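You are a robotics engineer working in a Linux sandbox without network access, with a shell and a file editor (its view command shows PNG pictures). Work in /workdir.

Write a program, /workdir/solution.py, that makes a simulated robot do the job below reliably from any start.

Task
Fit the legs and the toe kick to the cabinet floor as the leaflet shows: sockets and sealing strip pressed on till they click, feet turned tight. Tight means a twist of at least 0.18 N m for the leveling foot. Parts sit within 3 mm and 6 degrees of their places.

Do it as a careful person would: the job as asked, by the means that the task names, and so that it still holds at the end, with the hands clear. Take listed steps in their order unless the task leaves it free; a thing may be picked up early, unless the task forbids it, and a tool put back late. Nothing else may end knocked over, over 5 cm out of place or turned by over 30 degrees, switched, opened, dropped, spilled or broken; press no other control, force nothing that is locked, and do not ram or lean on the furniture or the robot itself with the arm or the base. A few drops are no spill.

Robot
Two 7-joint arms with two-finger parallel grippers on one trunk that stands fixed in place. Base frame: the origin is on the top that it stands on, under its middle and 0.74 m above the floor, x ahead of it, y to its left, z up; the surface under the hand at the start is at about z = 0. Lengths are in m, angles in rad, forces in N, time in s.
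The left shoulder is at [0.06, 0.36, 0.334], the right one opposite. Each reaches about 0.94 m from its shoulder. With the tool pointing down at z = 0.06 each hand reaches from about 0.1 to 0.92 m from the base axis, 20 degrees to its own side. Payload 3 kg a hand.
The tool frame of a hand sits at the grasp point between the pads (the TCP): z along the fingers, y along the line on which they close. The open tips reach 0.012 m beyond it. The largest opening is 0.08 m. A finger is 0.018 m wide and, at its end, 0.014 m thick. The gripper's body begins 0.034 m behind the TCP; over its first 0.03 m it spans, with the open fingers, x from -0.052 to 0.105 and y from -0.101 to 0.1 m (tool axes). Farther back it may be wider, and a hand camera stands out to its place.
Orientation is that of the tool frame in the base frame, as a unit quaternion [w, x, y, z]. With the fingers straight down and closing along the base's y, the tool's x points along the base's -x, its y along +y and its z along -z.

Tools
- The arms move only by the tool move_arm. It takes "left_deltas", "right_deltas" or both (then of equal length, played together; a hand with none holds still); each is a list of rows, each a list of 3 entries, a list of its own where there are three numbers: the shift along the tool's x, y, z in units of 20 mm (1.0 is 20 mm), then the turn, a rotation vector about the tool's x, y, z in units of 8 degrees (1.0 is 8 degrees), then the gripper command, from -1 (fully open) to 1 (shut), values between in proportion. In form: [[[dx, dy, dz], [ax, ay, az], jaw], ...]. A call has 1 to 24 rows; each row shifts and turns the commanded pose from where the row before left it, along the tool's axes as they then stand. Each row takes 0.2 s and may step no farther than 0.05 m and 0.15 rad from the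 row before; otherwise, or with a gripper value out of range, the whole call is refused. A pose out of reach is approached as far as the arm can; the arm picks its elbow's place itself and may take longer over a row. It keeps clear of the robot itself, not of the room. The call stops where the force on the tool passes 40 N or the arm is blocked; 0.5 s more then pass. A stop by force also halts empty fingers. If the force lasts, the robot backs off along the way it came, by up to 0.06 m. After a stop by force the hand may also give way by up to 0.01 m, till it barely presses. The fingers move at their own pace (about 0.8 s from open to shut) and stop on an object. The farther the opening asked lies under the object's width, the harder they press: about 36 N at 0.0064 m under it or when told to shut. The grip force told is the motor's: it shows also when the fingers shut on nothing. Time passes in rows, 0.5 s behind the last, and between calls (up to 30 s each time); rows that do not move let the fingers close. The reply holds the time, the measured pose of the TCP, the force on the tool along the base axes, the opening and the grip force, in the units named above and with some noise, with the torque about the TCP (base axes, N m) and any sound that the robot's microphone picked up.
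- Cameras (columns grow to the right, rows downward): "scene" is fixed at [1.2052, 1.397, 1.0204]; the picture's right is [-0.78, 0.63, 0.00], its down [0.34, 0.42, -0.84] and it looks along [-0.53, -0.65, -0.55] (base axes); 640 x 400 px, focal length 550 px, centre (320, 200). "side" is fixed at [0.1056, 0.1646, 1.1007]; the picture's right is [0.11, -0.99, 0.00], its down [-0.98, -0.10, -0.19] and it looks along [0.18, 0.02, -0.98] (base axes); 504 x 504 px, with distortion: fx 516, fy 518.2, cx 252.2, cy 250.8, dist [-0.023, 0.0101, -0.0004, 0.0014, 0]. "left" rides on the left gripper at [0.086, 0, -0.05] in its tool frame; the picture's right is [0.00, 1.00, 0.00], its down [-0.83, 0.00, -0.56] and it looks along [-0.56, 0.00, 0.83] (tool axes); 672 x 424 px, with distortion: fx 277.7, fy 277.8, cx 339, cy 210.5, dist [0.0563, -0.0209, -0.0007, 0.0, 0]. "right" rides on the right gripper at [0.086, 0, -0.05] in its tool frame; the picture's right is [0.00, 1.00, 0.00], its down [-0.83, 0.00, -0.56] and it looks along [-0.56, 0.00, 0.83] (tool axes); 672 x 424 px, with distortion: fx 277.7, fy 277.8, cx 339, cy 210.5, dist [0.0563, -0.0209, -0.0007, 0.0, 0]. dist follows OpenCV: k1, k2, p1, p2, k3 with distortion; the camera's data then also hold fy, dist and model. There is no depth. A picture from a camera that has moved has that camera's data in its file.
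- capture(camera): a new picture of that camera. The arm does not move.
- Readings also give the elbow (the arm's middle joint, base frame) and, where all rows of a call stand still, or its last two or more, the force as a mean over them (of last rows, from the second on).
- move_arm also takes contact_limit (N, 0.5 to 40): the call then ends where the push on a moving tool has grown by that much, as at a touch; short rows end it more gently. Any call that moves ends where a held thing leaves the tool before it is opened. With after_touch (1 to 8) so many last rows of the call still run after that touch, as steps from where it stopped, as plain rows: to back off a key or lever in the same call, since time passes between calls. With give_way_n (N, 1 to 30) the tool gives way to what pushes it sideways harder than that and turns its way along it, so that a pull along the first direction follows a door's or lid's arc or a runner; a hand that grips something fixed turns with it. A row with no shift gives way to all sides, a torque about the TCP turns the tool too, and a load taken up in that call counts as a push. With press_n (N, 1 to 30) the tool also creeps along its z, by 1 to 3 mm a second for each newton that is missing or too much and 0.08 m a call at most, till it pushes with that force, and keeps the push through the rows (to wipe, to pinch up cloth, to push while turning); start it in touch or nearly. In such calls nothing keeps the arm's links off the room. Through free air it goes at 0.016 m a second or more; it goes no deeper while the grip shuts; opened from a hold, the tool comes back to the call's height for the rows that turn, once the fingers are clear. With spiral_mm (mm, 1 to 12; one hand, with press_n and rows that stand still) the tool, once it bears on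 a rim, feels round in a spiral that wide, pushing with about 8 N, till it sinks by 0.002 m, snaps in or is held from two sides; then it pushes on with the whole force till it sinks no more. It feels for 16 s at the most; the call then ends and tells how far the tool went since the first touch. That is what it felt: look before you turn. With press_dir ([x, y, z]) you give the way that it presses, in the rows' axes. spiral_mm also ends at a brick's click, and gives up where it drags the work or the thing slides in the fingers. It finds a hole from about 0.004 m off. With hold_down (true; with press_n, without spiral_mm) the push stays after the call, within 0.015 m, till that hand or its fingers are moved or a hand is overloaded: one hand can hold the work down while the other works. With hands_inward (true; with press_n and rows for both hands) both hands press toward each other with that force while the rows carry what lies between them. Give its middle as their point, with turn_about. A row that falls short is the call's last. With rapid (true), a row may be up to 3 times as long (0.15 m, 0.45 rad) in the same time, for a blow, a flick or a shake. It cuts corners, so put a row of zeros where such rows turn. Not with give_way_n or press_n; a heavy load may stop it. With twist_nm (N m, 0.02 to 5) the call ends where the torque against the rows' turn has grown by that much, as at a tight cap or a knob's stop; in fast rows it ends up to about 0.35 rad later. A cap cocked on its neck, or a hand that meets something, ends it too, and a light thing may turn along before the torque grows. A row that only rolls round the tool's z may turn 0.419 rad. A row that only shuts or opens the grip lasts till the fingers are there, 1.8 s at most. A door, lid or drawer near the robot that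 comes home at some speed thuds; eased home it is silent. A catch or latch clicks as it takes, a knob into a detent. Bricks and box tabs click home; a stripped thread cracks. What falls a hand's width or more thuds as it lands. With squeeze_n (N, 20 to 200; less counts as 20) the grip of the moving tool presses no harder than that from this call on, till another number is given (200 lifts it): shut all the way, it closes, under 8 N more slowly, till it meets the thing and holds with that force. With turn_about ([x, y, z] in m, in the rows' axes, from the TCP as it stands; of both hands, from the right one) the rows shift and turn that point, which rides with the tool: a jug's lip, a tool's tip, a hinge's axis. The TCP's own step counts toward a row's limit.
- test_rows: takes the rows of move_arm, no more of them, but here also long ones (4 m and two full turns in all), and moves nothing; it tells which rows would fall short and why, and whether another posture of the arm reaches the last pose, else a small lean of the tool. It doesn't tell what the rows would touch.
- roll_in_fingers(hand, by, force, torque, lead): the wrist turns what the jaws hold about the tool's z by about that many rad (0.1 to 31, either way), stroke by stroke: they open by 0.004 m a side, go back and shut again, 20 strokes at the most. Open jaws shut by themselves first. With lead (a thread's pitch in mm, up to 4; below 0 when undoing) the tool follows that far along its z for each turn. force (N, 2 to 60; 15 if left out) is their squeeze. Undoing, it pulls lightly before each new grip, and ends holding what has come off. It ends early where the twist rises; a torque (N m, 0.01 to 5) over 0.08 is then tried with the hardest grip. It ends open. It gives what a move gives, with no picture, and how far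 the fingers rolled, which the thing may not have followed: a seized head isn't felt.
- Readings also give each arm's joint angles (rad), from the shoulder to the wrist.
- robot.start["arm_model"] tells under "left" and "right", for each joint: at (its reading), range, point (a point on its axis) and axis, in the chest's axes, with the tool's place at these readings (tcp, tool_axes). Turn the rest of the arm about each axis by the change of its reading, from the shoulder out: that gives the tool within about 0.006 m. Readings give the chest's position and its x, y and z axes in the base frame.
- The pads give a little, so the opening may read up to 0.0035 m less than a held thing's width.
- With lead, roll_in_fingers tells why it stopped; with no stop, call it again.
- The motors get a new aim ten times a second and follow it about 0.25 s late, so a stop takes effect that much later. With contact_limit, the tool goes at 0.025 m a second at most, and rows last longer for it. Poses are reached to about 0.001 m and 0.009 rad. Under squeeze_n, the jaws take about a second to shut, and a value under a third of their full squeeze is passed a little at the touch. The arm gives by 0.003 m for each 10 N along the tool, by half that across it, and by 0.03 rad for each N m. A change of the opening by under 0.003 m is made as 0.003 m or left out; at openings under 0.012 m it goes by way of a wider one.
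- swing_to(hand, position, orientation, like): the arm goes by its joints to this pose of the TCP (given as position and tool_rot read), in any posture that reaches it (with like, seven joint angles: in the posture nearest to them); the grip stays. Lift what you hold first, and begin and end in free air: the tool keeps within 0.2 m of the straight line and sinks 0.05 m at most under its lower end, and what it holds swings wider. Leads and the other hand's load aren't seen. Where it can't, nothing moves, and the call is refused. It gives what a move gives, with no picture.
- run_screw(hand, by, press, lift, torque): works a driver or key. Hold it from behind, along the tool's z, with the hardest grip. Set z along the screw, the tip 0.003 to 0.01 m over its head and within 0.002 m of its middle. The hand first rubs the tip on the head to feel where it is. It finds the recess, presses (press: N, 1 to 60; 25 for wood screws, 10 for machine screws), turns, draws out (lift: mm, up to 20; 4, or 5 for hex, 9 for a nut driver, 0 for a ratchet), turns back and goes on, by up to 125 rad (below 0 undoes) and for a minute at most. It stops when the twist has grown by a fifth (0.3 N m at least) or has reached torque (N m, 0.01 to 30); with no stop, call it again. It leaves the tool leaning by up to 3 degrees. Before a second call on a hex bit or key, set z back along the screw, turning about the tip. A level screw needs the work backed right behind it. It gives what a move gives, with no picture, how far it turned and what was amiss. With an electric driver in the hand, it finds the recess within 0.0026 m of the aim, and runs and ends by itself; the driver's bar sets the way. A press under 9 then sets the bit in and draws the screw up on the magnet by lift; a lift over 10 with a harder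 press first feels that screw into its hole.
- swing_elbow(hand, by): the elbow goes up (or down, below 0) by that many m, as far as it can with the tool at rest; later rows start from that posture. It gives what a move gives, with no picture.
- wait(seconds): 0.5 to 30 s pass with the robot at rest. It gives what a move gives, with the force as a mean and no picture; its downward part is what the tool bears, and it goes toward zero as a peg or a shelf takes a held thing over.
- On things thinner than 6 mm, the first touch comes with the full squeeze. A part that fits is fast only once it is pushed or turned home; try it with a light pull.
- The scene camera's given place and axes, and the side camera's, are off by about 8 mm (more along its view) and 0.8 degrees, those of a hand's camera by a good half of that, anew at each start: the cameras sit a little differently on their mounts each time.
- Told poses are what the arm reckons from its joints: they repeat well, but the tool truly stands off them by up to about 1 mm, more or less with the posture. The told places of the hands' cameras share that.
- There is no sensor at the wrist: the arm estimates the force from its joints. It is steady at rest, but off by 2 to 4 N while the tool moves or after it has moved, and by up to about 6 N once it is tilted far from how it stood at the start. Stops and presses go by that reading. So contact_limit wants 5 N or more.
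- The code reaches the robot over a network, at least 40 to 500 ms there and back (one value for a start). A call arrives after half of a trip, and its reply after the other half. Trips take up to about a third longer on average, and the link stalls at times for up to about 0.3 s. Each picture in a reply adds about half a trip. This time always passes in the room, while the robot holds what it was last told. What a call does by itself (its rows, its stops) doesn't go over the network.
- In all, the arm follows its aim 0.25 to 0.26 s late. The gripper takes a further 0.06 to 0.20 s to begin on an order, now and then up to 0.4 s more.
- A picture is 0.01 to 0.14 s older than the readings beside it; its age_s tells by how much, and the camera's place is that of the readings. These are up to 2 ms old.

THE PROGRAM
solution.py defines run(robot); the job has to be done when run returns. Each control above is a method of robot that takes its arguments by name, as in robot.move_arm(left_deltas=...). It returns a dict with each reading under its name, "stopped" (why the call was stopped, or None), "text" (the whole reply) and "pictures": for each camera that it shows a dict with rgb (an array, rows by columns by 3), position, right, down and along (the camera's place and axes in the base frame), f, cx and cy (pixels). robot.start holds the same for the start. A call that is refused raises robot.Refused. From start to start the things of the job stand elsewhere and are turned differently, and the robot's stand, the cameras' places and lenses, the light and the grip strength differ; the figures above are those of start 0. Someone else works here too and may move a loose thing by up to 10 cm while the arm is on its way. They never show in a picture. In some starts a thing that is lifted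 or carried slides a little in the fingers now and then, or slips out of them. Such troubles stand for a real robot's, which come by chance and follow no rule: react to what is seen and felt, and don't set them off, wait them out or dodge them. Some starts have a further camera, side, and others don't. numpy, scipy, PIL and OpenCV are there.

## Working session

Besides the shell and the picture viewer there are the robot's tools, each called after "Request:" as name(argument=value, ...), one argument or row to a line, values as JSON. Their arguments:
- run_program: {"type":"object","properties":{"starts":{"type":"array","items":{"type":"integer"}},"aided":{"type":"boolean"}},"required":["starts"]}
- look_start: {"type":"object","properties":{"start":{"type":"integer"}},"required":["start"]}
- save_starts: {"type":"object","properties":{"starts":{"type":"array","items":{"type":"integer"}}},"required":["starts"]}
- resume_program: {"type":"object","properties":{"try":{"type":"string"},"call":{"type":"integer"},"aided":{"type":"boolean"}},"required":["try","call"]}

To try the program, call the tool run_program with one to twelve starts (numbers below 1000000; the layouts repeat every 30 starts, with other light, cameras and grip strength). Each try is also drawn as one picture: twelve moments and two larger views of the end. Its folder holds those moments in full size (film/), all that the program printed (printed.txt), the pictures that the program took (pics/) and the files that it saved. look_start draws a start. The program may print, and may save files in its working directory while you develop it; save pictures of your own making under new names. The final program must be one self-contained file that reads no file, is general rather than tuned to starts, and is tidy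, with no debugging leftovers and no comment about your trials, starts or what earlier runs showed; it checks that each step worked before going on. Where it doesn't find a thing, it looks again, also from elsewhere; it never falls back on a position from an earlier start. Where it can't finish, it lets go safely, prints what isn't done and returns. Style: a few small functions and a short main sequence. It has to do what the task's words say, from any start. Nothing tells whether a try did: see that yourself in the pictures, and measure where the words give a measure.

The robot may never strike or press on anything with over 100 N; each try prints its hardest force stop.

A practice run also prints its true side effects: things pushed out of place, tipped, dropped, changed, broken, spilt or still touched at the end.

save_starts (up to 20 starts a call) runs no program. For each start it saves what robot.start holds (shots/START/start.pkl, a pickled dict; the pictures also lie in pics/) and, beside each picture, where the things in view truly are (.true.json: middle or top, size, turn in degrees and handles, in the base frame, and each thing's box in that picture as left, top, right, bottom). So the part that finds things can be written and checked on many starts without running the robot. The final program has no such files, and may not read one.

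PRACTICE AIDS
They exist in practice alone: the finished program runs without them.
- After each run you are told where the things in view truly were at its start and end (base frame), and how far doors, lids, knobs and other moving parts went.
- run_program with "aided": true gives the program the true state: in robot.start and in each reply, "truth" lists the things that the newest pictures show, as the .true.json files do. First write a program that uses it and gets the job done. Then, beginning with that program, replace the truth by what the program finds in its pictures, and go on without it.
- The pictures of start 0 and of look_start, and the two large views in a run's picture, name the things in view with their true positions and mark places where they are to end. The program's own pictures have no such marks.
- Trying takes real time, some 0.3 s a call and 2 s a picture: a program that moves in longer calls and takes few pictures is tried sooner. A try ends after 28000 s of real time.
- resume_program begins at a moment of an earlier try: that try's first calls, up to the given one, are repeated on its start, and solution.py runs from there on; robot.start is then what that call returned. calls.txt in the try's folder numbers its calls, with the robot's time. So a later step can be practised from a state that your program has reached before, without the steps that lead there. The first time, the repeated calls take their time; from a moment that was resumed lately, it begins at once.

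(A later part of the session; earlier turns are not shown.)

Request:
run_program(
  starts=[0,14,7,1,2,4],
  aided=true,
)

```text
start 0: the program ran to its end; ended at 1480 s after 771 calls; force stops 0; side effects: none; picture: runs/057_start0/film.png
truly, at the start (base frame, m): leg tube middle [0.26, 0.54, 0.038], turned 0.0 degrees; leg tube middle [0.325, 0.54, 0.038], turned 0.0 degrees; leg tube middle [0.39, 0.54, 0.038], turned 0.0 degrees; leg tube middle [0.455, 0.54, 0.038], turned 0.0 degrees; toe kick clip middle [0.313, 0.615, 0.012], turned -90.0 degrees; toe kick clip middle [0.437, 0.611, 0.012], turned -78.0 degrees; toe kick middle [0.38, -0.146, 0.046], turned -180.0 degrees; vent grille middle [0.597, 0.553, 0.025], turned 0.0 degrees; leg socket middle [0.26, 0.46, 0.023], turned 0.0 degrees; leveling foot middle [0.255, -0.06, 0.022], turned 0.0 degrees; leg socket middle [0.325, 0.46, 0.023], turned 0.0 degrees; leveling foot middle [0.332, -0.06, 0.022], turned 0.0 degrees; leg socket middle [0.39, 0.46, 0.023], turned 0.0 degrees; leveling foot middle [0.409, -0.06, 0.022], turned 0.0 degrees; leg socket middle [0.455, 0.46, 0.023], turned 0.0 degrees; leveling foot middle [0.486, -0.06, 0.022], turned 0.0 degrees
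truly, at the end (base frame, m): leg tube middle [0.263, 0.295, 0.061], turned 56.0 degrees; leg tube middle [0.423, 0.295, 0.061], turned 62.0 degrees; leg tube middle [0.263, 0.095, 0.061], turned 110.0 degrees; leg tube middle [0.423, 0.095, 0.061], turned 64.0 degrees; toe kick clip middle [0.432, 0.295, 0.057], turned -90.0 degrees; toe kick clip middle [0.432, 0.095, 0.057], turned -90.0 degrees; toe kick middle [0.462, 0.196, 0.064], turned -90.0 degrees; vent grille middle [0.466, 0.195, 0.084], turned -90.0 degrees; leg socket middle [0.263, 0.295, 0.026], turned -69.0 degrees; leveling foot middle [0.263, 0.295, 0.1], turned 26.0 degrees; leg socket middle [0.423, 0.295, 0.026], turned 44.0 degrees; leveling foot middle [0.422, 0.295, 0.1], turned -164.0 degrees; leg socket middle [0.263, 0.095, 0.026], turned -31.0 degrees; leveling foot middle [0.263, 0.095, 0.1], turned 109.0 degrees; leg socket middle [0.423, 0.095, 0.026], turned 52.0 degrees; leveling foot middle [0.422, 0.095, 0.1], turned -33.0 degrees
DONE real 1329

start 14: the program ran to its end; ended at 1166 s after 608 calls; force stops 0; side effects: plinth foot0 is still touched; picture: runs/057_start14/film.png
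truly, at the start (base frame, m): leg tube middle [0.26, 0.54, 0.038], turned 0.0 degrees; leg tube middle [0.325, 0.54, 0.038], turned 0.0 degrees; leg tube middle [0.39, 0.54, 0.038], turned 0.0 degrees; leg tube middle [0.455, 0.54, 0.038], turned 0.0 degrees; toe kick clip middle [0.265, 0.615, 0.012], turned -84.0 degrees; toe kick clip middle [0.341, 0.626, 0.012], turned -79.0 degrees; toe kick middle [0.38, -0.146, 0.046], turned -180.0 degrees; vent grille middle [0.591, 0.566, 0.025], turned 22.0 degrees; leg socket middle [0.26, 0.46, 0.023], turned 0.0 degrees; leveling foot middle [0.255, -0.06, 0.022], turned 0.0 degrees; leg socket middle [0.325, 0.46, 0.023], turned 0.0 degrees; leveling foot middle [0.332, -0.06, 0.022], turned 0.0 degrees; leg socket middle [0.39, 0.46, 0.023], turned 0.0 degrees; leveling foot middle [0.409, -0.06, 0.022], turned 0.0 degrees; leg socket middle [0.455, 0.46, 0.023], turned 0.0 degrees; leveling foot middle [0.486, -0.06, 0.022], turned 0.0 degrees
truly, at the end (base frame, m): leg tube middle [0.263, 0.295, 0.06], turned -68.0 degrees; leg tube middle [0.423, 0.295, 0.061], turned 46.0 degrees; leg tube middle [0.263, 0.095, 0.061], turned 22.0 degrees; leg tube middle [0.423, 0.095, 0.061], turned 33.0 degrees; toe kick clip middle [0.432, 0.295, 0.057], turned -93.0 degrees; toe kick clip middle [0.433, 0.095, 0.057], turned -91.0 degrees; toe kick middle [0.38, -0.146, 0.046], turned -180.0 degrees; vent grille middle [0.591, 0.566, 0.025], turned 22.0 degrees; leg socket middle [0.263, 0.295, 0.026], turned -68.0 degrees; leveling foot middle [0.263, 0.295, 0.109], turned 81.0 degrees; leg socket middle [0.423, 0.295, 0.026], turned 43.0 degrees; leveling foot middle [0.422, 0.295, 0.1], turned -179.0 degrees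; leg socket middle [0.263, 0.095, 0.026], turned -38.0 degrees; leveling foot middle [0.263, 0.095, 0.1], turned 98.0 degrees; leg socket middle [0.423, 0.095, 0.026], turned -1.0 degrees; leveling foot middle [0.423, 0.095, 0.1], turned 47.0 degrees
the clip is no longer where it was; trying again
the tube is not to be seen; trying again
the right arm stopped: stopped in row 1 (left hand): the arm was blocked (arm near the other arm); the commanded pose is now the measured one; trying again
FAILED 22 run_down Trouble('the right arm stopped: stopped in row 1 (left hand): the arm was blocked (arm near the other arm); the commanded pose is now the measured one') ['run', 'attempt', 'move', 'play', 'ended']

start 7: the program ran to its end; ended at 1000 s after 596 calls; force stops 0; side effects: plinth foot0 is still touched; picture: runs/057_start7/film.png
truly, at the start (base frame, m): leg tube middle [0.26, 0.54, 0.038], turned 0.0 degrees; leg tube middle [0.325, 0.54, 0.038], turned 0.0 degrees; leg tube middle [0.39, 0.54, 0.038], turned 0.0 degrees; leg tube middle [0.455, 0.54, 0.038], turned 0.0 degrees; toe kick clip middle [0.261, 0.595, 0.012], turned -93.0 degrees; toe kick clip middle [0.448, 0.616, 0.012], turned -109.0 degrees; toe kick middle [0.38, -0.146, 0.046], turned -180.0 degrees; vent grille middle [0.619, 0.537, 0.025], turned 13.0 degrees; leg socket middle [0.26, 0.46, 0.023], turned 0.0 degrees; leveling foot middle [0.255, -0.06, 0.022], turned 0.0 degrees; leg socket middle [0.325, 0.46, 0.023], turned 0.0 degrees; leveling foot middle [0.332, -0.06, 0.022], turned 0.0 degrees; leg socket middle [0.39, 0.46, 0.023], turned 0.0 degrees; leveling foot middle [0.409, -0.06, 0.022], turned 0.0 degrees; leg socket middle [0.455, 0.46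, 0.023], turned 0.0 degrees; leveling foot middle [0.486, -0.06, 0.022], turned 0.0 degrees
truly, at the end (base frame, m): leg tube middle [0.263, 0.295, 0.06], turned -76.0 degrees; leg tube middle [0.423, 0.295, 0.061], turned 66.0 degrees; leg tube middle [0.263, 0.095, 0.061], turned 102.0 degrees; leg tube middle [0.423, 0.095, 0.061], turned 61.0 degrees; toe kick clip middle [0.432, 0.295, 0.057], turned -92.0 degrees; toe kick clip middle [0.433, 0.095, 0.057], turned -90.0 degrees; toe kick middle [0.38, -0.146, 0.046], turned -180.0 degrees; vent grille middle [0.619, 0.537, 0.025], turned 13.0 degrees; leg socket middle [0.263, 0.295, 0.026], turned -67.0 degrees; leveling foot middle [0.263, 0.295, 0.107], turned -168.0 degrees; leg socket middle [0.423, 0.295, 0.026], turned 42.0 degrees; leveling foot middle [0.423, 0.295, 0.1], turned -158.0 degrees; leg socket middle [0.263, 0.095, 0.026], turned -31.0 degrees; leveling foot middle [0.263, 0.095, 0.1], turned 101.0 degrees; leg socket middle [0.423, 0.095, 0.026], turned 52.0 degrees; leveling foot middle [0.423, 0.095, 0.1], turned 53.0 degrees
the right arm stopped: stopped in row 1 (left hand): the arm was blocked (arm near the other arm); the commanded pose is now the measured one; trying again
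the right arm stopped: stopped in row 1 (left hand): the arm was blocked (arm near the other arm); the commanded pose is now the measured one; trying again
FAILED 22 run_down Trouble('the right arm stopped: stopped in row 1 (right hand): the arm was blocked (hand on something outside); the commanded pose is now the measured one') ['run', 'attempt', 'move', 'play', 'ended']

start 1: the program ran to its end; ended at 525 s after 302 calls; force stops 0; side effects: plinth clip1 is still touched; picture: runs/057_start1/film.png
truly, at the start (base frame, m): leg tube middle [0.26, 0.54, 0.038], turned 0.0 degrees; leg tube middle [0.325, 0.54, 0.038], turned 0.0 degrees; leg tube middle [0.39, 0.54, 0.038], turned 0.0 degrees; leg tube middle [0.455, 0.54, 0.038], turned 0.0 degrees; toe kick clip middle [0.269, 0.615, 0.012], turned -70.0 degrees; toe kick clip middle [0.42, 0.607, 0.012], turned -112.0 degrees; toe kick middle [0.38, -0.146, 0.046], turned -180.0 degrees; vent grille middle [0.568, 0.604, 0.025], turned 26.0 degrees; leg socket middle [0.26, 0.46, 0.023], turned 0.0 degrees; leveling foot middle [0.255, -0.06, 0.022], turned 0.0 degrees; leg socket middle [0.325, 0.46, 0.023], turned 0.0 degrees; leveling foot middle [0.332, -0.06, 0.022], turned 0.0 degrees; leg socket middle [0.39, 0.46, 0.023], turned 0.0 degrees; leveling foot middle [0.409, -0.06, 0.022], turned 0.0 degrees; leg socket middle [0.455, 0.46, 0.023], turned 0.0 degrees; leveling foot middle [0.486, -0.06, 0.022], turned 0.0 degrees
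truly, at the end (base frame, m): leg tube middle [0.263, 0.295, 0.061], turned -60.0 degrees; leg tube middle [0.423, 0.295, 0.061], turned -45.0 degrees; leg tube middle [0.263, 0.095, 0.061], turned 52.0 degrees; leg tube middle [0.423, 0.095, 0.06], turned -75.0 degrees; toe kick clip middle [0.269, 0.615, 0.012], turned -70.0 degrees; toe kick clip middle [0.433, 0.093, 0.109], turned -89.0 degrees; toe kick middle [0.38, -0.146, 0.046], turned -180.0 degrees; vent grille middle [0.568, 0.604, 0.025], turned 26.0 degrees; leg socket middle [0.263, 0.295, 0.026], turned -67.0 degrees; leveling foot middle [0.255, -0.06, 0.022], turned 0.0 degrees; leg socket middle [0.423, 0.295, 0.026], turned 45.0 degrees; leveling foot middle [0.332, -0.06, 0.022], turned 0.0 degrees; leg socket middle [0.263, 0.095, 0.026], turned -38.0 degrees; leveling foot middle [0.409, -0.06, 0.022], turned 0.0 degrees; leg socket middle [0.423, 0.095, 0.026], turned 83.0 degrees; leveling foot middle [0.486, -0.06, 0.022], turned 0.0 degrees
the clip did not go down; trying again
the clip did not go down; trying again
the clip did not go down; trying again
the clip did not go down; trying again
FAILED 10 fit_clip Trouble('the clip did not go down') ['run', 'attempt', 'fit_clip']

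start 2: the program ran to its end; ended at 536 s after 297 calls; force stops 0; side effects: plinth clip1 is still touched; picture: runs/057_start2/film.png
truly, at the start (base frame, m): leg tube middle [0.26, 0.54, 0.038], turned 0.0 degrees; leg tube middle [0.325, 0.54, 0.038], turned 0.0 degrees; leg tube middle [0.39, 0.54, 0.038], turned 0.0 degrees; leg tube middle [0.455, 0.54, 0.038], turned 0.0 degrees; toe kick clip middle [0.281, 0.62, 0.012], turned -92.0 degrees; toe kick clip middle [0.442, 0.626, 0.012], turned -86.0 degrees; toe kick middle [0.38, -0.146, 0.046], turned -180.0 degrees; vent grille middle [0.55, 0.583, 0.025], turned -36.0 degrees; leg socket middle [0.26, 0.46, 0.023], turned 0.0 degrees; leveling foot middle [0.255, -0.06, 0.022], turned 0.0 degrees; leg socket middle [0.325, 0.46, 0.023], turned 0.0 degrees; leveling foot middle [0.332, -0.06, 0.022], turned 0.0 degrees; leg socket middle [0.39, 0.46, 0.023], turned 0.0 degrees; leveling foot middle [0.409, -0.06, 0.022], turned 0.0 degrees; leg socket middle [0.455, 0.46, 0.023], turned 0.0 degrees; leveling foot middle [0.486, -0.06, 0.022], turned 0.0 degrees
truly, at the end (base frame, m): leg tube middle [0.263, 0.295, 0.061], turned -59.0 degrees; leg tube middle [0.423, 0.295, 0.061], turned -45.0 degrees; leg tube middle [0.263, 0.095, 0.061], turned -105.0 degrees; leg tube middle [0.423, 0.095, 0.061], turned -23.0 degrees; toe kick clip middle [0.281, 0.62, 0.012], turned -92.0 degrees; toe kick clip middle [0.468, 0.095, 0.145], turned -90.0 degrees; toe kick middle [0.38, -0.146, 0.046], turned -180.0 degrees; vent grille middle [0.55, 0.583, 0.025], turned -36.0 degrees; leg socket middle [0.263, 0.295, 0.026], turned -67.0 degrees; leveling foot middle [0.255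, -0.06, 0.022], turned 0.0 degrees; leg socket middle [0.423, 0.295, 0.026], turned 45.0 degrees; leveling foot middle [0.332, -0.06, 0.022], turned 0.0 degrees; leg socket middle [0.263, 0.095, 0.026], turned -18.0 degrees; leveling foot middle [0.409, -0.06, 0.022], turned 0.0 degrees; leg socket middle [0.423, 0.095, 0.026], turned -105.0 degrees; leveling foot middle [0.486, -0.06, 0.022], turned 0.0 degrees
the left arm stopped: stopped in row 4 (left hand): the held thing left the tool; the commanded pose is now the measured one; trying again
the clip is not in the fingers as it should be; trying again
the clip is not in the fingers as it should be; trying again
the clip is not in the fingers as it should be; trying again
the clip is not in the fingers as it should be; trying again
FAILED 10 fit_clip Trouble('the clip is not in the fingers as it should be') ['run', 'attempt', 'fit_clip', 'insert', 'offer']

start 4: the program ran to its end; ended at 1336 s after 756 calls; force stops 0; side effects: none; picture: runs/057_start4/film.png
truly, at the start (base frame, m): leg tube middle [0.26, 0.54, 0.038], turned 0.0 degrees; leg tube middle [0.325, 0.54, 0.038], turned 0.0 degrees; leg tube middle [0.39, 0.54, 0.038], turned 0.0 degrees; leg tube middle [0.455, 0.54, 0.038], turned 0.0 degrees; toe kick clip middle [0.295, 0.623, 0.012], turned -106.0 degrees; toe kick clip middle [0.378, 0.613, 0.012], turned -86.0 degrees; toe kick middle [0.38, -0.146, 0.046], turned -180.0 degrees; vent grille middle [0.553, 0.575, 0.025], turned -21.0 degrees; leg socket middle [0.26, 0.46, 0.023], turned 0.0 degrees; leveling foot middle [0.255, -0.06, 0.022], turned 0.0 degrees; leg socket middle [0.325, 0.46, 0.023], turned 0.0 degrees; leveling foot middle [0.332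, -0.06, 0.022], turned 0.0 degrees; leg socket middle [0.39, 0.46, 0.023], turned 0.0 degrees; leveling foot middle [0.409, -0.06, 0.022], turned 0.0 degrees; leg socket middle [0.455, 0.46, 0.023], turned 0.0 degrees; leveling foot middle [0.486, -0.06, 0.022], turned 0.0 degrees
truly, at the end (base frame, m): leg tube middle [0.263, 0.295, 0.061], turned 33.0 degrees; leg tube middle [0.423, 0.295, 0.061], turned 51.0 degrees; leg tube middle [0.263, 0.095, 0.061], turned -7.0 degrees; leg tube middle [0.422, 0.095, 0.061], turned 99.0 degrees; toe kick clip middle [0.432, 0.295, 0.057], turned -88.0 degrees; toe kick clip middle [0.432, 0.095, 0.057], turned -90.0 degrees; toe kick middle [0.462, 0.196, 0.064], turned -90.0 degrees; vent grille middle [0.466, 0.196, 0.084], turned -90.0 degrees; leg socket middle [0.263, 0.295, 0.026], turned -69.0 degrees; leveling foot middle [0.263, 0.295, 0.1], turned 33.0 degrees; leg socket middle [0.423, 0.295, 0.026], turned 44.0 degrees; leveling foot middle [0.423, 0.295, 0.1], turned -173.0 degrees; leg socket middle [0.263, 0.095, 0.026], turned -31.0 degrees; leveling foot middle [0.263, 0.095, 0.1], turned 113.0 degrees; leg socket middle [0.423, 0.095, 0.026], turned -106.0 degrees; leveling foot middle [0.422, 0.095, 0.1], turned 59.0 degrees
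DONE real 1170
```

```bash
cd /workdir; for s in 1 2; do echo == $s; grep -A3 'STEP 0\|STEP 1 ' runs/057_start$s/log.txt | grep floor\ ; sed -n '/STEP 10 /,$p' runs/057_start$s/log.txt | cut -c1-200 | sed 's/<genexpr>/hand/'; done; for s in 7 14; do echo == $s; sed -n '/STEP 21 /,$p' runs/057_start$s/log.txt | cut -c1-220 | sed 's/<genexpr>/hand/'; done
```

```text
== 1
   p7 find_floor leaflet 1.00 d [1.4 1.  0. ] [0.  0.  0.7] -> [510.1 283.4   0. ] 1.0 t0.0 
   floor [343.1 195.   18. ] 0.0 t0.0 [ 83.   -2.1 -48.9]
   p17 find_floor leaflet 0.97 d [-5.1 -4.   0. ] [ 0.   0.  -0.3] -> [509.6 284.6   0. ] 1.0 t0.0 
   floor [342.6 195.8  18. ] 0.1 t0.0 [ 92.1  -2.6 -53.6]
STEP 10 fit_clip call 251 real 574 cpu 149
   pick [418.4 606.8  19. ] 68.5 t0.0 w 0.055 ease 1.01 to 90 ease 1.01
   p38 pick_up clip 0.90 d [0.1 0.1 0. ] [ 0.   0.  -0.6] -> [410.2 610.2   0. ] -22.1 t0.0 TRUE [0.42, 0.607, 0.012] y-112.0 t0 z[0.0, 0.023]
    grip 55.1 30.9
   p39 hand clip 0.72 d [-1.1  1.4 -1.1] [-0.   0.  -0.9] -> [421.8 132.9 131.5] -1.1 t0.2 TRUE [0.432, 0.131, 0.144] y-90.0 t0 z[0.133, 0.156]
   p39 hand clip 0.78 d [-1.   0.9 -0.8] [-0.5  0.  -0.6] -> [421.9 132.3 131.8] -0.7 t0.6 TRUE [0.432, 0.131, 0.144] y-90.0 t0 z[0.133, 0.156]
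   p39 offer tube 0.81 d [ 0.1 -0.2  0. ] [ 0.  0. -0.] -> [423.1  95.6  23. ] -127.4 t0.0 TRUE [0.423, 0.095, 0.061] y-75.0 t0 z[0.023, 0.098]
    sink 45.9 off [ 0.6  0.3 45.9] f [-0.5  0.7 11.2]
the clip did not go down; trying again
   p40 hand clip 0.68 d [-0.   0.2 -0.1] [ 0.  -0.  -0.1] -> [422.2 131.  133.3] 0.2 t0.3 TRUE [0.433, 0.129, 0.146] y-89.0 t0 z[0.135, 0.158]
   p40 hand clip 0.72 d [ 0.  -0.1  0.1] [-0.3 -0.   0.1] -> [422.2 130.7 133.5] 0.4 t0.1 TRUE [0.433, 0.129, 0.146] y-89.0 t0 z[0.135, 0.158]
   p40 offer tube 0.81 d [-0.  -1.1  0. ] [ 0.  0. -0.] -> [423.   94.7  23. ] -127.4 t0.0 TRUE [0.423, 0.095, 0.061] y-75.0 t0 z[0.023, 0.098]
    sink 46.1 off [ 0.2 -0.5 46.1] f [0.6 0.7 9.9]
the clip did not go down; trying again
   p41 hand clip 0.67 d [ 0.  -0.1  0.1] [-0.  0.  0.] -> [422.4 131.2 132.9] 0.1 t0.2 TRUE [0.433, 0.13, 0.146] y-89.0 t0 z[0.134, 0.157]
   p41 hand clip 0.72 d [ 0.1 -0.5  0.3] [-0.4 -0.   0.2] -> [422.4 130.8 133.2] 0.4 t0.3 TRUE [0.433, 0.13, 0.146] y-89.0 t0 z[0.134, 0.157]
   p41 offer tube 0.79 d [-0.3 -1.2  0. ] [ 0.  0. -0.] -> [422.7  94.6  23. ] -127.4 t0.0 TRUE [0.423, 0.095, 0.061] y-75.0 t0 z[0.023, 0.098]
    sink 46.0 off [-0.  -0.2 46. ] f [-0.7  1.6  9. ]
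the clip did not go down; trying again
   p42 hand clip 0.68 d [-0.  0. -0.] [-0.  0.  0.] -> [422.2 131.  132.7] 0.1 t0.3 TRUE [0.433, 0.129, 0.146] y-89.0 t0 z[0.134, 0.157]
   p42 hand clip 0.69 d [ 0.  -0.2  0.1] [-0.3 -0.   0.1] -> [422.2 130.7 132.8] 0.3 t0.1 TRUE [0.433, 0.129, 0.146] y-89.0 t0 z[0.134, 0.157]
   p42 offer tube 0.78 d [-0.2 -1.3  0. ] [ 0.  0. -0.] -> [422.8  94.5  23. ] -127.4 t0.0 TRUE [0.423, 0.095, 0.061] y-75.0 t0 z[0.023, 0.098]
    sink 45.8 off [ 0.  -0.5 45.8] f [ 0.1  1.1 10.4]
the clip did not go down; trying again
   p43 hand clip 0.68 d [ 0.  -0.1  0. ] [-0.   0.   0.1] -> [422.6 130.8 133.3] 0.2 t0.3 TRUE [0.433, 0.129, 0.146] y-89.0 t0 z[0.135, 0.158]
   p43 hand clip 0.71 d [ 0.1 -0.4  0.2] [-0.3 -0.   0.2] -> [422.6 130.5 133.5] 0.4 t0.1 TRUE [0.433, 0.129, 0.146] y-89.0 t0 z[0.135, 0.158]
   p43 offer tube 0.81 d [-0.  -1.5  0. ] [ 0.  0. -0.] -> [423.   94.3  23. ] -127.4 t0.0 TRUE [0.423, 0.095, 0.061] y-75.0 t0 z[0.023, 0.098]
    sink 46.3 off [-0.3  0.1 46.3] f [0.7 2.4 8.9]
FAILED 10 fit_clip Trouble('the clip did not go down') ['run', 'attempt', 'fit_clip']
[432.9  93.  116.4] 91.2 t0.5 0.0551 [2.262, -1.211, -1.677, 2.414, -1.396, 1.243, -3.21]
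[ 299.7 -449.7  350.1] -0.2 t0.4 0.0799 [-0.354, -1.018, -0.005, 2.834, -0.002, 1.319, -0.353]
== 2
   p7 find_floor leaflet 0.88 d [ 1.2 -1.8  0. ] [0.  0.  0.2] -> [503.6 234.1   0. ] -1.5 t0.0 
   floor [342.6 195.4  18. ] -0.1 t0.0 [ 84.7   0.4 -49.6]
   p17 find_floor leaflet 0.89 d [-1.  -3.4  0. ] [ 0.   0.  -0.1] -> [504.6 233.4   0. ] -1.4 t0.0 
   floor [343.3 194.8  18. ] 0.0 t0.0 [ 77.3  -0.7 -42.5]
STEP 10 fit_clip call 266 real 616 cpu 184
   pick [433.5 626.   19. ] 3.8 t0.0 w 0.037 ease 1.02 to 0 ease 1.02
   p43 pick_up clip 0.80 d [-0.   0.1  0. ] [ 0.   0.  -0.1] -> [433.5 626.1   0. ] 3.6 t0.0 TRUE [0.442, 0.626, 0.012] y-86.0 t0 z[0.0, 0.023]
    grip 36.1 43.0
   p44 hand clip 0.35 d [1.  0.1 0.3] [-0. -0.  1.] -> [459.6  95.3 133.3] 0.9 t0.2 TRUE [0.468, 0.095, 0.145] y-90.0 t0 z[0.133, 0.156]
   p44 hand clip 0.37 d [0.6 0.1 0.4] [-0.   0.5  3. ] -> [459.3  95.3 133.4] 2.9 t0.7 TRUE [0.468, 0.095, 0.145] y-90.0 t0 z[0.133, 0.156]
the clip is not in the fingers as it should be; trying again
   p45 hand clip 0.34 d [1.  0.1 0.2] [-0.   0.   0.9] -> [459.6  95.4 132.9] 0.9 t0.2 TRUE [0.468, 0.095, 0.145] y-90.0 t0 z[0.133, 0.156]
   p45 hand clip 0.36 d [0.6 0.1 0.4] [-0.   0.6  3. ] -> [459.2  95.3 133.1] 3.0 t0.7 TRUE [0.468, 0.095, 0.145] y-90.0 t0 z[0.133, 0.156]
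the clip is not in the fingers as it should be; trying again
   p46 hand clip 0.35 d [1.  0.1 0.2] [-0.  0.  1.] -> [459.5  95.1 132.9] 1.0 t0.2 TRUE [0.468, 0.095, 0.144] y-90.0 t0 z[0.133, 0.156]
   p46 hand clip 0.37 d [0.7 0.1 0.4] [-0.   0.6  2.9] -> [459.1  95.  133.1] 2.9 t0.7 TRUE [0.468, 0.095, 0.144] y-90.0 t0 z[0.133, 0.156]
the clip is not in the fingers as it should be; trying again
   p47 hand clip 0.35 d [1.  0.1 0.2] [-0.  0.  1.] -> [459.1  94.7 133.3] 1.0 t0.2 TRUE [0.467, 0.095, 0.145] y-90.0 t0 z[0.133, 0.157]
   p47 hand clip 0.39 d [0.5 0.1 0.5] [-0.   0.7  3. ] -> [458.7  94.7 133.6] 3.0 t0.8 TRUE [0.467, 0.095, 0.145] y-90.0 t0 z[0.133, 0.157]
the clip is not in the fingers as it should be; trying again
   p48 hand clip 0.36 d [1.  0.1 0.2] [-0.   0.   0.9] -> [459.9  94.9 132.9] 0.9 t0.2 TRUE [0.468, 0.095, 0.145] y-90.0 t0 z[0.133, 0.156]
   p48 hand clip 0.38 d [0.8 0.1 0.4] [-0.   0.4  3.1] -> [459.7  94.8 133.1] 3.1 t0.5 TRUE [0.468, 0.095, 0.145] y-90.0 t0 z[0.133, 0.156]
FAILED 10 fit_clip Trouble('the clip is not in the fingers as it should be') ['run', 'attempt', 'fit_clip', 'insert', 'offer']
[459.   94.7 151.7] -0.0 t0.2 0.0361 [0.564, 0.108, 0.023, 2.468, -0.007, 0.567, 0.592]
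[ 299.7 -450.5  349.7] 0.2 t0.3 0.0801 [-0.356, -1.012, -0.007, 2.833, -0.002, 1.321, -0.363]
== 7
STEP 21 set_foot call 555 real 931 cpu 180
   pick [255.1 -60.5  38. ] 90.0 t12.0 w 0.054 ease 1.02 to -0 ease 1.03
   p48 pick_up foot 0.59 d [0.3 0.2 0. ] [0. 0. 0.] -> [255.5 -60.3   3. ] -0.0 t0.0 TRUE [0.255, -0.06, 0.022] y0.0 t0 z[0.003, 0.04]
    grip 52.9 34.7
   p49 hand foot 0.74 d [-0.7  0.1  0.3] [ 0.  0. -0.] -> [297.5 295.  133.4] 0.1 t0.3 TRUE [0.298, 0.295, 0.152] y-90.0 t0 z[0.133, 0.171]
   p49 hand foot 0.71 d [-0.2  0.1  0. ] [ 0.  -0.5  0. ] -> [298.  295.  133.1] 0.1 t0.7 TRUE [0.298, 0.295, 0.152] y-90.0 t0 z[0.133, 0.171]
   p49 offer tube 0.77 d [ 0.2 -0.4  0. ] [0. 0. 0.] -> [263.5 294.6  23. ] -0.1 t0.0 TRUE [0.263, 0.295, 0.061] y-60.0 t0 z[0.023, 0.098]
    sink -0.1 off [-0.2  0.7 -0.1] f [-1.2 -1.7  7.9]
STEP 22 run_down call 574 real 952 cpu 184
    #582 move_arm ['the right forearm leant on something, up to 8 N']
    #583 move_arm ['stopped in row 1 (left hand): the arm was blocked (arm near the other arm); the commanded pose is now the measured one']
the right arm stopped: stopped in row 1 (left hand): the arm was blocked (arm near the other arm); the commanded pose is now the measured one; trying again
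    #593 move_arm ['stopped in row 1 (left hand): the arm was blocked (arm near the other arm); the commanded pose is now the measured one']
the right arm stopped: stopped in row 1 (left hand): the arm was blocked (arm near the other arm); the commanded pose is now the measured one; trying again
    #594 move_arm ['stopped in row 1 (right hand): the arm was blocked (hand on something outside); the commanded pose is now the measured one']
FAILED 22 run_down Trouble('the right arm stopped: stopped in row 1 (right hand): the arm was blocked (hand on something outside); the commanded pose is now the measured one') ['run', 'attempt', 'move', 'play', 'ended']
[  0.3 850.  350.1] 100.1 t0.2 0.0703 [-1.623, -0.175, -0.066, 2.22, -0.009, 1.096, 0.065]
[262.9 296.1 137.7] -19.9 t0.0 0.0255 [1.288, 0.646, -0.019, 1.648, 0.014, 0.848, 1.609]
== 14
STEP 21 set_foot call 577 real 1087 cpu 208
   pick [255.3 -60.   38. ] 60.0 t12.0 w 0.054 ease 1.02 to -0 ease 1.03
   p54 pick_up foot 0.74 d [ 0.4 -0.5  0. ] [0. 0. 0.] -> [255.7 -60.5   3. ] -0.0 t0.0 TRUE [0.255, -0.06, 0.022] y0.0 t0 z[0.003, 0.04]
    grip 52.4 44.3
   p55 hand foot 0.74 d [-0.4 -0.2  0.3] [-0.  0. -0.] -> [297.8 294.3 133.4] 0.0 t0.2 TRUE [0.298, 0.295, 0.152] y-60.0 t0 z[0.133, 0.171]
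   p55 hand foot 0.70 d [-1.5 -0.3  0.9] [-0.   1.1  0. ] -> [296.8 294.2 134. ] 0.0 t1.3 TRUE [0.298, 0.295, 0.152] y-60.0 t0 z[0.133, 0.171]
   p55 offer tube 0.73 d [ 0.5 -0.5  0. ] [ 0.  0. -0.] -> [263.5 294.1  23. ] -0.0 t0.0 TRUE [0.263, 0.295, 0.061] y-60.0 t0 z[0.023, 0.098]
    sink -0.0 off [ 0.2  0.6 -0. ] f [ 1.4 -3.   9.6]
STEP 22 run_down call 596 real 1113 cpu 212
    #605 move_arm ['stopped in row 1 (left hand): the arm was blocked (arm near the other arm); the commanded pose is now the measured one']
the right arm stopped: stopped in row 1 (left hand): the arm was blocked (arm near the other arm); the commanded pose is now the measured one; trying again
    #606 move_arm ['stopped in row 1 (left hand): the arm was blocked (arm near the other arm); the commanded pose is now the measured one']
FAILED 22 run_down Trouble('the right arm stopped: stopped in row 1 (left hand): the arm was blocked (arm near the other arm); the commanded pose is now the measured one') ['run', 'attempt', 'move', 'play', 'ended']
[ -0.4 850.4 350. ] 100.1 t0.2 0.0696 [-1.634, -0.173, -0.056, 2.218, -0.014, 1.096, 0.065]
[263.2 295.7 139.5] -19.9 t0.1 0.0264 [1.302, 0.642, -0.037, 1.649, 0.028, 0.85, 1.6]
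```

```bash
cd /workdir/dev; wc -l p/*.py; cat p/1geo.py p/2see.py
```

```text
  183 p/1geo.py
  105 p/2see.py
  141 p/3arm.py
  352 p/4job.py
   29 p/5run.py
   75 p/9dbg.py
  885 total
"""Fits the legs and the toe kick to the cabinet floor. Shapes are given in mm, all else in m and degrees."""
import functools
import itertools
import math

import cv2
import numpy as np
from scipy.spatial.transform import Rotation

UP = np.array([0.0, 0.0, 1.0])


class Trouble(Exception):
    """A step did not go as it should."""


# ---- Poses and shapes ----

def spin(vector):
    return cv2.Rodrigues(np.asarray(vector, float))[0]


def turn_of(matrix):
    return Rotation.from_matrix(matrix).as_rotvec()


def heading(degrees):
    return np.array([math.cos(math.radians(degrees)), math.sin(math.radians(degrees)), 0.0])


class Pose:
    def __init__(self, place, axes=np.eye(3)):
        self.place, self.axes = np.array(place, float), axes
        self.z, self.yaw = self.place[2], math.degrees(math.atan2(-axes[0, 1], axes[1, 1]))

    def __call__(self, points):
        return self.place + np.asarray(points) @ self.axes.T

    def __matmul__(self, inner):
        return Pose(self(inner.place), self.axes @ inner.axes)

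    def __add__(self, shift):
        return Pose(self.place + shift, self.axes)

    def at(self, z):
        return self + UP * (z - self.z)

    def inverse(self):
        return Pose(-self.place @ self.axes, self.axes.T)

    def nudged(self, change):
        return self @ Pose(change[:3], spin(change[3:6]))

    def away(self, other):
        return np.linalg.norm(self.place - other.place)


def upright(place=(0, 0, 0), yaw=0.0, lean=0.0):
    return Pose(place, spin(UP * math.radians(yaw)) @ spin([0, math.radians(lean), 0]))


def facing(place, yaw, lean=0.0):
    """A tool pose with the fingers down; the wrist leans toward yaw, away from the hand's camera."""
    return upright(place, yaw, lean + 180)


class Block:
    """A box between the given bounds, which may lean toward x."""

    def __init__(self, xs, ys, zs, lean=0):
        bounds = np.array([xs, ys, zs]) / 1000
        self.axes = upright(lean=lean).axes
        self.middle, self.half = self.axes @ bounds.mean(1), np.ptp(bounds, axis=1) / 2

    def distance(self, points):
        return (abs((points - self.middle) @ self.axes) - self.half).max(-1)

    def edges(self, eye):
        """Rows of a point on an edge, the edge's direction and a point on its inner side."""
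        rows = []
        for axis, first, second in itertools.product(range(3), (-1, 1), (-1, 1)):
            count = min(math.ceil(self.half[axis] / 0.001), 5 + int(self.half[axis] / 0.005))
            rows += [(np.roll([(2 * i + 1) / count - 1, first, second], axis) * self.half, axis) for i in range(count)]
        return np.array([[*self.middle + self.axes @ out, *self.axes[:, axis], *self.middle] for out, axis in rows])


class Drum:
    """An upright cylinder."""

    def __init__(self, width, zs, x=0, y=0):
        self.middle, self.radius, self.half = np.array([x, y, np.mean(zs)]) / 1000, width / 2000, np.ptp(zs) / 2000

    def distance(self, points):
        way = points - self.middle
        return np.maximum(np.hypot(way[..., 0], way[..., 1]) - self.radius, abs(way[..., 2]) - self.half)

    def edges(self, eye):
        way = eye - self.middle
        bearing = math.degrees(math.atan2(way[1], way[0]))
        spread = math.degrees(math.acos(self.radius / max(self.radius, np.hypot(*way[:2]))))
        rows = [(heading(angle), z, heading(angle + 90)) for angle in range(0, 360, 10) for z in {-self.half, self.half}]
        rows += [(heading(bearing + side), z, UP) for side in (-spread, spread) for z in np.arange(0.001 - self.half, self.half, 0.003)]
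        return np.array([[*self.middle + out * self.radius + UP * z, *along, *self.middle] for out, z, along in rows])


class Part:
    """A shape with what it takes to see and to hold it.

    tint: the mix of red, green and blue in which it stands out; mouth: the dark opening in its top; rest: its height
    as it is laid out; sunk: how much of it may be hidden as it stands; likes: the turns that leave it the same;
    yaws: the turns to search; grips: the tool's pose on it, the width held and the opening to come with."""

    def __init__(self, name, solids, tint=(-1, 0, 0), mouth=None, rest=0.0, sunk=-1.0, likes=(0,), yaws=(0,), grips=()):
        self.name, self.solids, self.tint, self.mouth, self.rest = name, solids, np.float32(tint), mouth, rest
        self.sunk, self.likes, self.yaws, self.grips = sunk, likes, yaws, grips
        self.points = np.vstack([[*solid.edges(UP)[:, :3], solid.middle] for solid in solids])

    def distance(self, points):
        return np.min([solid.distance(points) for solid in self.solids], 0)

    def outline(self, eye):
        """Rows of point and direction of the edges that stand out, seen from the eye, with the part on their left."""
        rows = np.vstack([solid.edges(eye) for solid in self.solids])
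        sight = (eye - rows[:, :3]) / np.linalg.norm(eye - rows[:, :3], axis=1, keepdims=True)
        steps = np.outer((-1, 1), np.geomspace(0.0005, 0.2, 40)).reshape(-1, 1, 1)
        rows = rows[self.distance(rows[:, :3] + steps * sight).min(0) > -0.00005]
        if self.mouth:
            rim = self.mouth.edges(eye)
            rim[:, 6:] += (rim[:, :3] - rim[:, 6:]) * 2 * (self.tint.sum() > 0)
            rows = np.vstack([rows, rim])
        left = (np.cross(rows[:, 3:6], rows[:, 6:] - rows[:, :3]) * (eye - rows[:, :3])).sum(1, keepdims=True)
        return np.c_[rows[:, :3], rows[:, 3:6] * np.sign(left)]


class Thing:
    def __init__(self, part, pose, fitted=False):
        self.part, self.pose, self.fitted = part, pose, fitted

    def distance(self, points):
        return self.part.distance(self.pose.inverse()(points))

    def gap(self, other):
        return min(one.distance(two.pose(two.part.points)).min() for one, two in ((self, other), (other, self)))


@functools.cache
def hand(opening, body=True):
    fingers = [Block((-half, half), side * (opening * 500 + np.array(ys)), zs)
               for side in (-1, 1) for half, ys, zs in ((9, (0, 14), (-12, 12)), (11, (3, 26), (-34, -8)))]
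    palm = [Block((-20, 20), (-102, 102), (-110, -34)), Block((-52, 105), (-16, 16), (-82, -46)), Block((-50, 50), (-50, 50), (-250, -110))]
    return Part("hand", fingers + palm * body)


ROUND = np.arange(0, 360, 7.5)
LEANS = (0, 15, 30)
FRONT_LEGS = [upright((0.08, -0.1, 0)), upright((0.08, 0.1, 0))]
LEGS = [FRONT_LEGS[0], upright((-0.08, -0.1, 0)), FRONT_LEGS[1], upright((-0.08, 0.1, 0))]
KICK_PLACE = upright((0.123, 0, 0), 90)
HOLE = Part("hole", [Drum(15, (0, 0))])
HOLES = Part("cabinet floor", [Drum(15, (0, 0), *leg.place[:2] * 1000) for leg in LEGS], rest=0.018, yaws=range(-90, 90, 2))
BOARD = Part("board", [Block((-124, 146), (-153, 153), (-18, 0)), Block((-15, 35), (-180, 180), (-18, 6))])
RACK = Part("rack", [Block((-36, 36), (-36, 36), (0, 15))])
LEAFLET = Part("leaflet", [Block((0, 3), (-210, 210), (6, 303), lean=30)], (0, 0, 1), yaws=np.arange(-30, 30, 1.5))
STAND = Part("leaflet", [Block((-2, 150), (-212, 212), (0, 306), lean=30)])
SOCKET = Part("socket", [Drum(48, (0, 5)), Drum(38, (5, 26.6))], mouth=Drum(28.6, (25, 25)), rest=0.015, likes=ROUND,
              grips=[(facing((0, 0, 0.022), 0, lean), 0.038, 0.054) for lean in LEANS])
TUBE = Part("tube", [Drum(27.6, (0, 75))], (-1.5, 0, 1), Drum(22, (74.4, 74.4)), sunk=0.045, likes=ROUND,
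            grips=[(facing((0, 0, 0.06), 0, lean), 0.028, 0.046) for lean in LEANS])
CLIP = Part("clip", [Drum(37, (0, 16)), Block((18, 34), (-2.5, 2.5), (0, 16)), Block((34, 37), (-8, 8), (0, 20))], (0, 0, 1),
            Drum(29, (16, 16)), yaws=range(0, 360, 10),
            grips=[(facing((x, 0, 0.019), yaw, lean), width, width + 0.011) for lean in LEANS for x, width, yaws in
                   ((0.009, 0.055, (90, -90)), (0, 0.037, (0, 25, -25, 50, -50, 130, -130))) for yaw in yaws])
FOOT = Part("foot", [Drum(53, (25, 37))], (-1.5, 0, 1), rest=0.003, likes=ROUND,
            grips=[(facing((0, 0, 0.035), 0, lean), 0.054, 0.064) for lean in (12, 0, 24)])
KICK = Part("toe kick", [Block((-152.5, 152.5), (-6, 6), (0, 47)), *(Block((65 * side, 152.5 * side), (-6, 6), (47, 92)) for side in (-1, 1))],
            (-1.5, 0, 1), yaws=np.arange(-90, 90, 1.5), grips=[(facing((-0.073, 0, 0.088), 0), 0.012, 0.04)])
GRILLE = Part("grille", [Block((-65, 65), (-6, 6), (6, 51)), *(Block((-70, 70), (6.5 * side, 8.7 * side), (0, 41)) for side in (-1, 1))],
              (-1.5, 0, 2), likes=(0, 180), yaws=range(-90, 90, 3),
              grips=[(facing((x, 0, 0.044), yaw), 0.017, 0.04 + abs(yaw) / 2000) for yaw in (0, -20, 20, -40, 40) for x in (0, -0.025, 0.025)])
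STRIP = Part("sealing strip", [Block((-155, 155), (-8.7, 8.7), (0, 11))], (-2, 0, 2), rest=0.012, likes=(0, 180), yaws=np.arange(-90, 90, 1.5),
             grips=[(facing((0, 0, 0.013), 0), 0.017, 0.04)])


# ---- Seeing ----

class Picture:
    def __init__(self, shot, tool, mount, covers, held):
        self.tool, self.eye, self.covers, self.held = tool, tool @ mount, covers, held
        self.lens = np.array([shot["f"], shot.get("fy", shot["f"])]), np.array([shot["cx"], shot["cy"]]), shot.get("dist", np.zeros(5))
        self.rgb = cv2.GaussianBlur(shot["rgb"].astype(np.float32), (0, 0), 0.7)

    def pixels(self, points):
        focal, centre, (k1, k2, p1, p2, _) = self.lens
        seen = self.eye.inverse()(points)
        x, y = np.clip(seen[..., :2] / np.maximum(seen[..., 2:], 1e-3), -1.5, 1.5).T
        square = x * x + y * y
        bend = 1 + k1 * square + k2 * square ** 2 + 2 * p1 * y + 2 * p2 * x
        return np.array([x * bend + p2 * square, y * bend + p1 * square]).T * focal + centre

    def holds(self, pixels):
        return (abs(pixels / self.rgb.shape[1::-1] - 0.5) < 0.49).all(-1)

    def colours(self, pixels):
        return cv2.remap(self.rgb, pixels.astype(np.float32), None, cv2.INTER_CUBIC, borderMode=cv2.BORDER_REPLICATE).clip(0)

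    def outline(self, part, pose):
        """The part's outline as far as it is in the picture and not hidden."""
        edges = part.outline(pose.inverse()(self.eye.place))
        points = pose(edges[:, :3])
        sight = np.linspace(self.eye.place, points, 90)
        shown = self.holds(self.pixels(points)) & ((edges[:, 2] > part.sunk) | (part is self.held))
        for cover in self.covers:
            shown &= (cover.distance(sight).min(0) > 0.0015) | (cover.part.name == part.name)
        return edges[shown]

    def crossings(self, part, edges, pose, reach):
        """Where the picture's edges cross the part's, the normals there and how distinct they are (0 to 1)."""
        pixels = self.pixels(pose(edges[:, :3]))
        along = self.pixels(pose(edges[:, :3] + 1e-4 * edges[:, 3:])) - pixels
        inward = along[:, ::-1] * [1, -1] / (np.linalg.norm(along, axis=1, keepdims=True) + 1e-12)
        steps = np.arange(-reach - 1, reach + 1.1, 0.5)
        colours = self.colours(pixels[:, None] + steps[:, None] * inward[:, None])
        rise = (colours[:, 2:] - colours[:, :-2]) @ part.tint / (colours.mean((1, 2))[:, None] + 20)
        before, peak, after = rise[:, :-2], rise[:, 1:-1], rise[:, 2:]
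        merit = np.where((peak >= before) & (peak >= after), peak, 0) * np.exp(-0.5 * (steps[2:-2] / reach) ** 2)
        best = np.arange(len(edges)), merit.argmax(1)
        offset = steps[2:-2][best[1]] + 0.25 * (before - after)[best] / np.minimum((before + after - 2 * peak)[best], -1e-6)
        return pixels + np.clip(offset, -reach, reach)[:, None] * inward, inward, np.clip(merit[best] / 0.06, 0, 1)

    def search(self, part, middle, reach):
        """The likeliest poses of an upright part within reach of a point."""
        edges = part.outline(UP * 1000)
        edges = edges[(abs(edges[:, 5]) < 0.99) & (part.distance(edges[:, :3] + UP * 0.001) > 0.0002)]
        size = np.linalg.norm(edges[:, :2], axis=1).max()
        grain = max(0.002, size / 60)
        rim, half = math.ceil(size / grain) + 1, math.ceil(reach / grain)
        ticks = np.arange(-half - rim, half + rim + 1) * grain
        ground = np.dstack(np.meshgrid(ticks, ticks, [0.0], indexing="ij")) + middle
        slopes = {}
        for z in set(edges[:, 2]):
            pixels = self.pixels(ground + UP * z)
            view = cv2.GaussianBlur(self.colours(pixels), (0, 0), 0.6)
            slope = np.dstack([cv2.Sobel(view @ part.tint, -1, *way) / 8 / (view.mean(2) + 20) for way in ((0, 1), (1, 0))])
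            slopes[z] = self.holds(pixels)[..., None] * slope / np.hypot(np.linalg.norm(slope, axis=2, keepdims=True), 0.05)
        scores = np.zeros((len(part.yaws), 2 * half + 1, 2 * half + 1), np.float32)
        for score, turn in zip(scores, (upright(yaw=yaw) for yaw in part.yaws)):
            for point, inward, z in zip(turn(edges[:, :3]), np.float32(turn(np.cross(UP, edges[:, 3:]))), edges[:, 2]):
                i, j = np.round(point[:2] / grain).astype(int) + rim
                score += slopes[z][i:i + 2 * half + 1, j:j + 2 * half + 1] @ inward[:2]
        best = scores.max(0)
        peaks = sorted(np.argwhere((best == cv2.dilate(best, np.ones((9, 9)))) & (best > 0)), key=lambda peak: -best[tuple(peak)])
        return [upright(ground[i + rim, j + rim], part.yaws[scores[:, i, j].argmax()]) for i, j in peaks[:10]]


def settle(part, views, count, reaches=(6, 4, 2.5, 1.5)):
    """So many numbers with which the part's outline fits all views(numbers), pairs of picture and pose,
    and the share of the outline that is then seen in its place."""
    numbers = np.zeros(count)
    for reach in reaches:
        outlines = [picture.outline(part, pose) for picture, pose in views(numbers)]
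        if sum(map(len, outlines)) < 20:
            return numbers, 0.0
        found = [picture.crossings(part, edges, pose, reach) for (picture, pose), edges in zip(views(numbers), outlines) if len(edges)]
        pixels, inward, weight = map(np.concatenate, zip(*found))

        def misses(numbers):
            drawn = np.vstack([picture.pixels(pose(edges[:, :3])) for (picture, pose), edges in zip(views(numbers), outlines)])
            return ((drawn - pixels) * inward).sum(1)
        for _ in range(3):
            miss = misses(numbers)
            rates = np.array([misses(numbers + step) - miss for step in np.eye(count) * 1e-6]).T / 1e-6
            trust = weight / (1 + (4 * miss / reach) ** 2)
            numbers -= np.linalg.solve(rates.T * trust @ rates + 100 * np.eye(count), rates.T * trust @ miss)
    return numbers, np.mean(weight * (abs(misses(numbers)) < 1))


def fit(part, pictures, pose, free=(0, 1), frame=None, **options):
    """The pose that fits the pictures best, changed along and about the free axes of its own or another frame, and how well (0 to 1)."""
    ways, frame = np.eye(6)[[*free, *[5] * (len(part.yaws) > 1)]], frame or pose
    inner = frame.inverse() @ pose
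    change, share = settle(part, lambda change: [(picture, frame.nudged(change @ ways) @ inner) for picture in pictures], len(ways), **options)
    return frame.nudged(change @ ways) @ inner, share


def sightings(part, pictures, middle, reach, free=(0, 1), least=0.55):
    """Poses of the part near a point, the surest first."""
    found = [fit(part, pictures, pose, free) for picture in pictures for pose in picture.search(part, middle, reach)]
    return [pose for pose, share in sorted(found, key=lambda pair: -pair[1]) if share > least]
```

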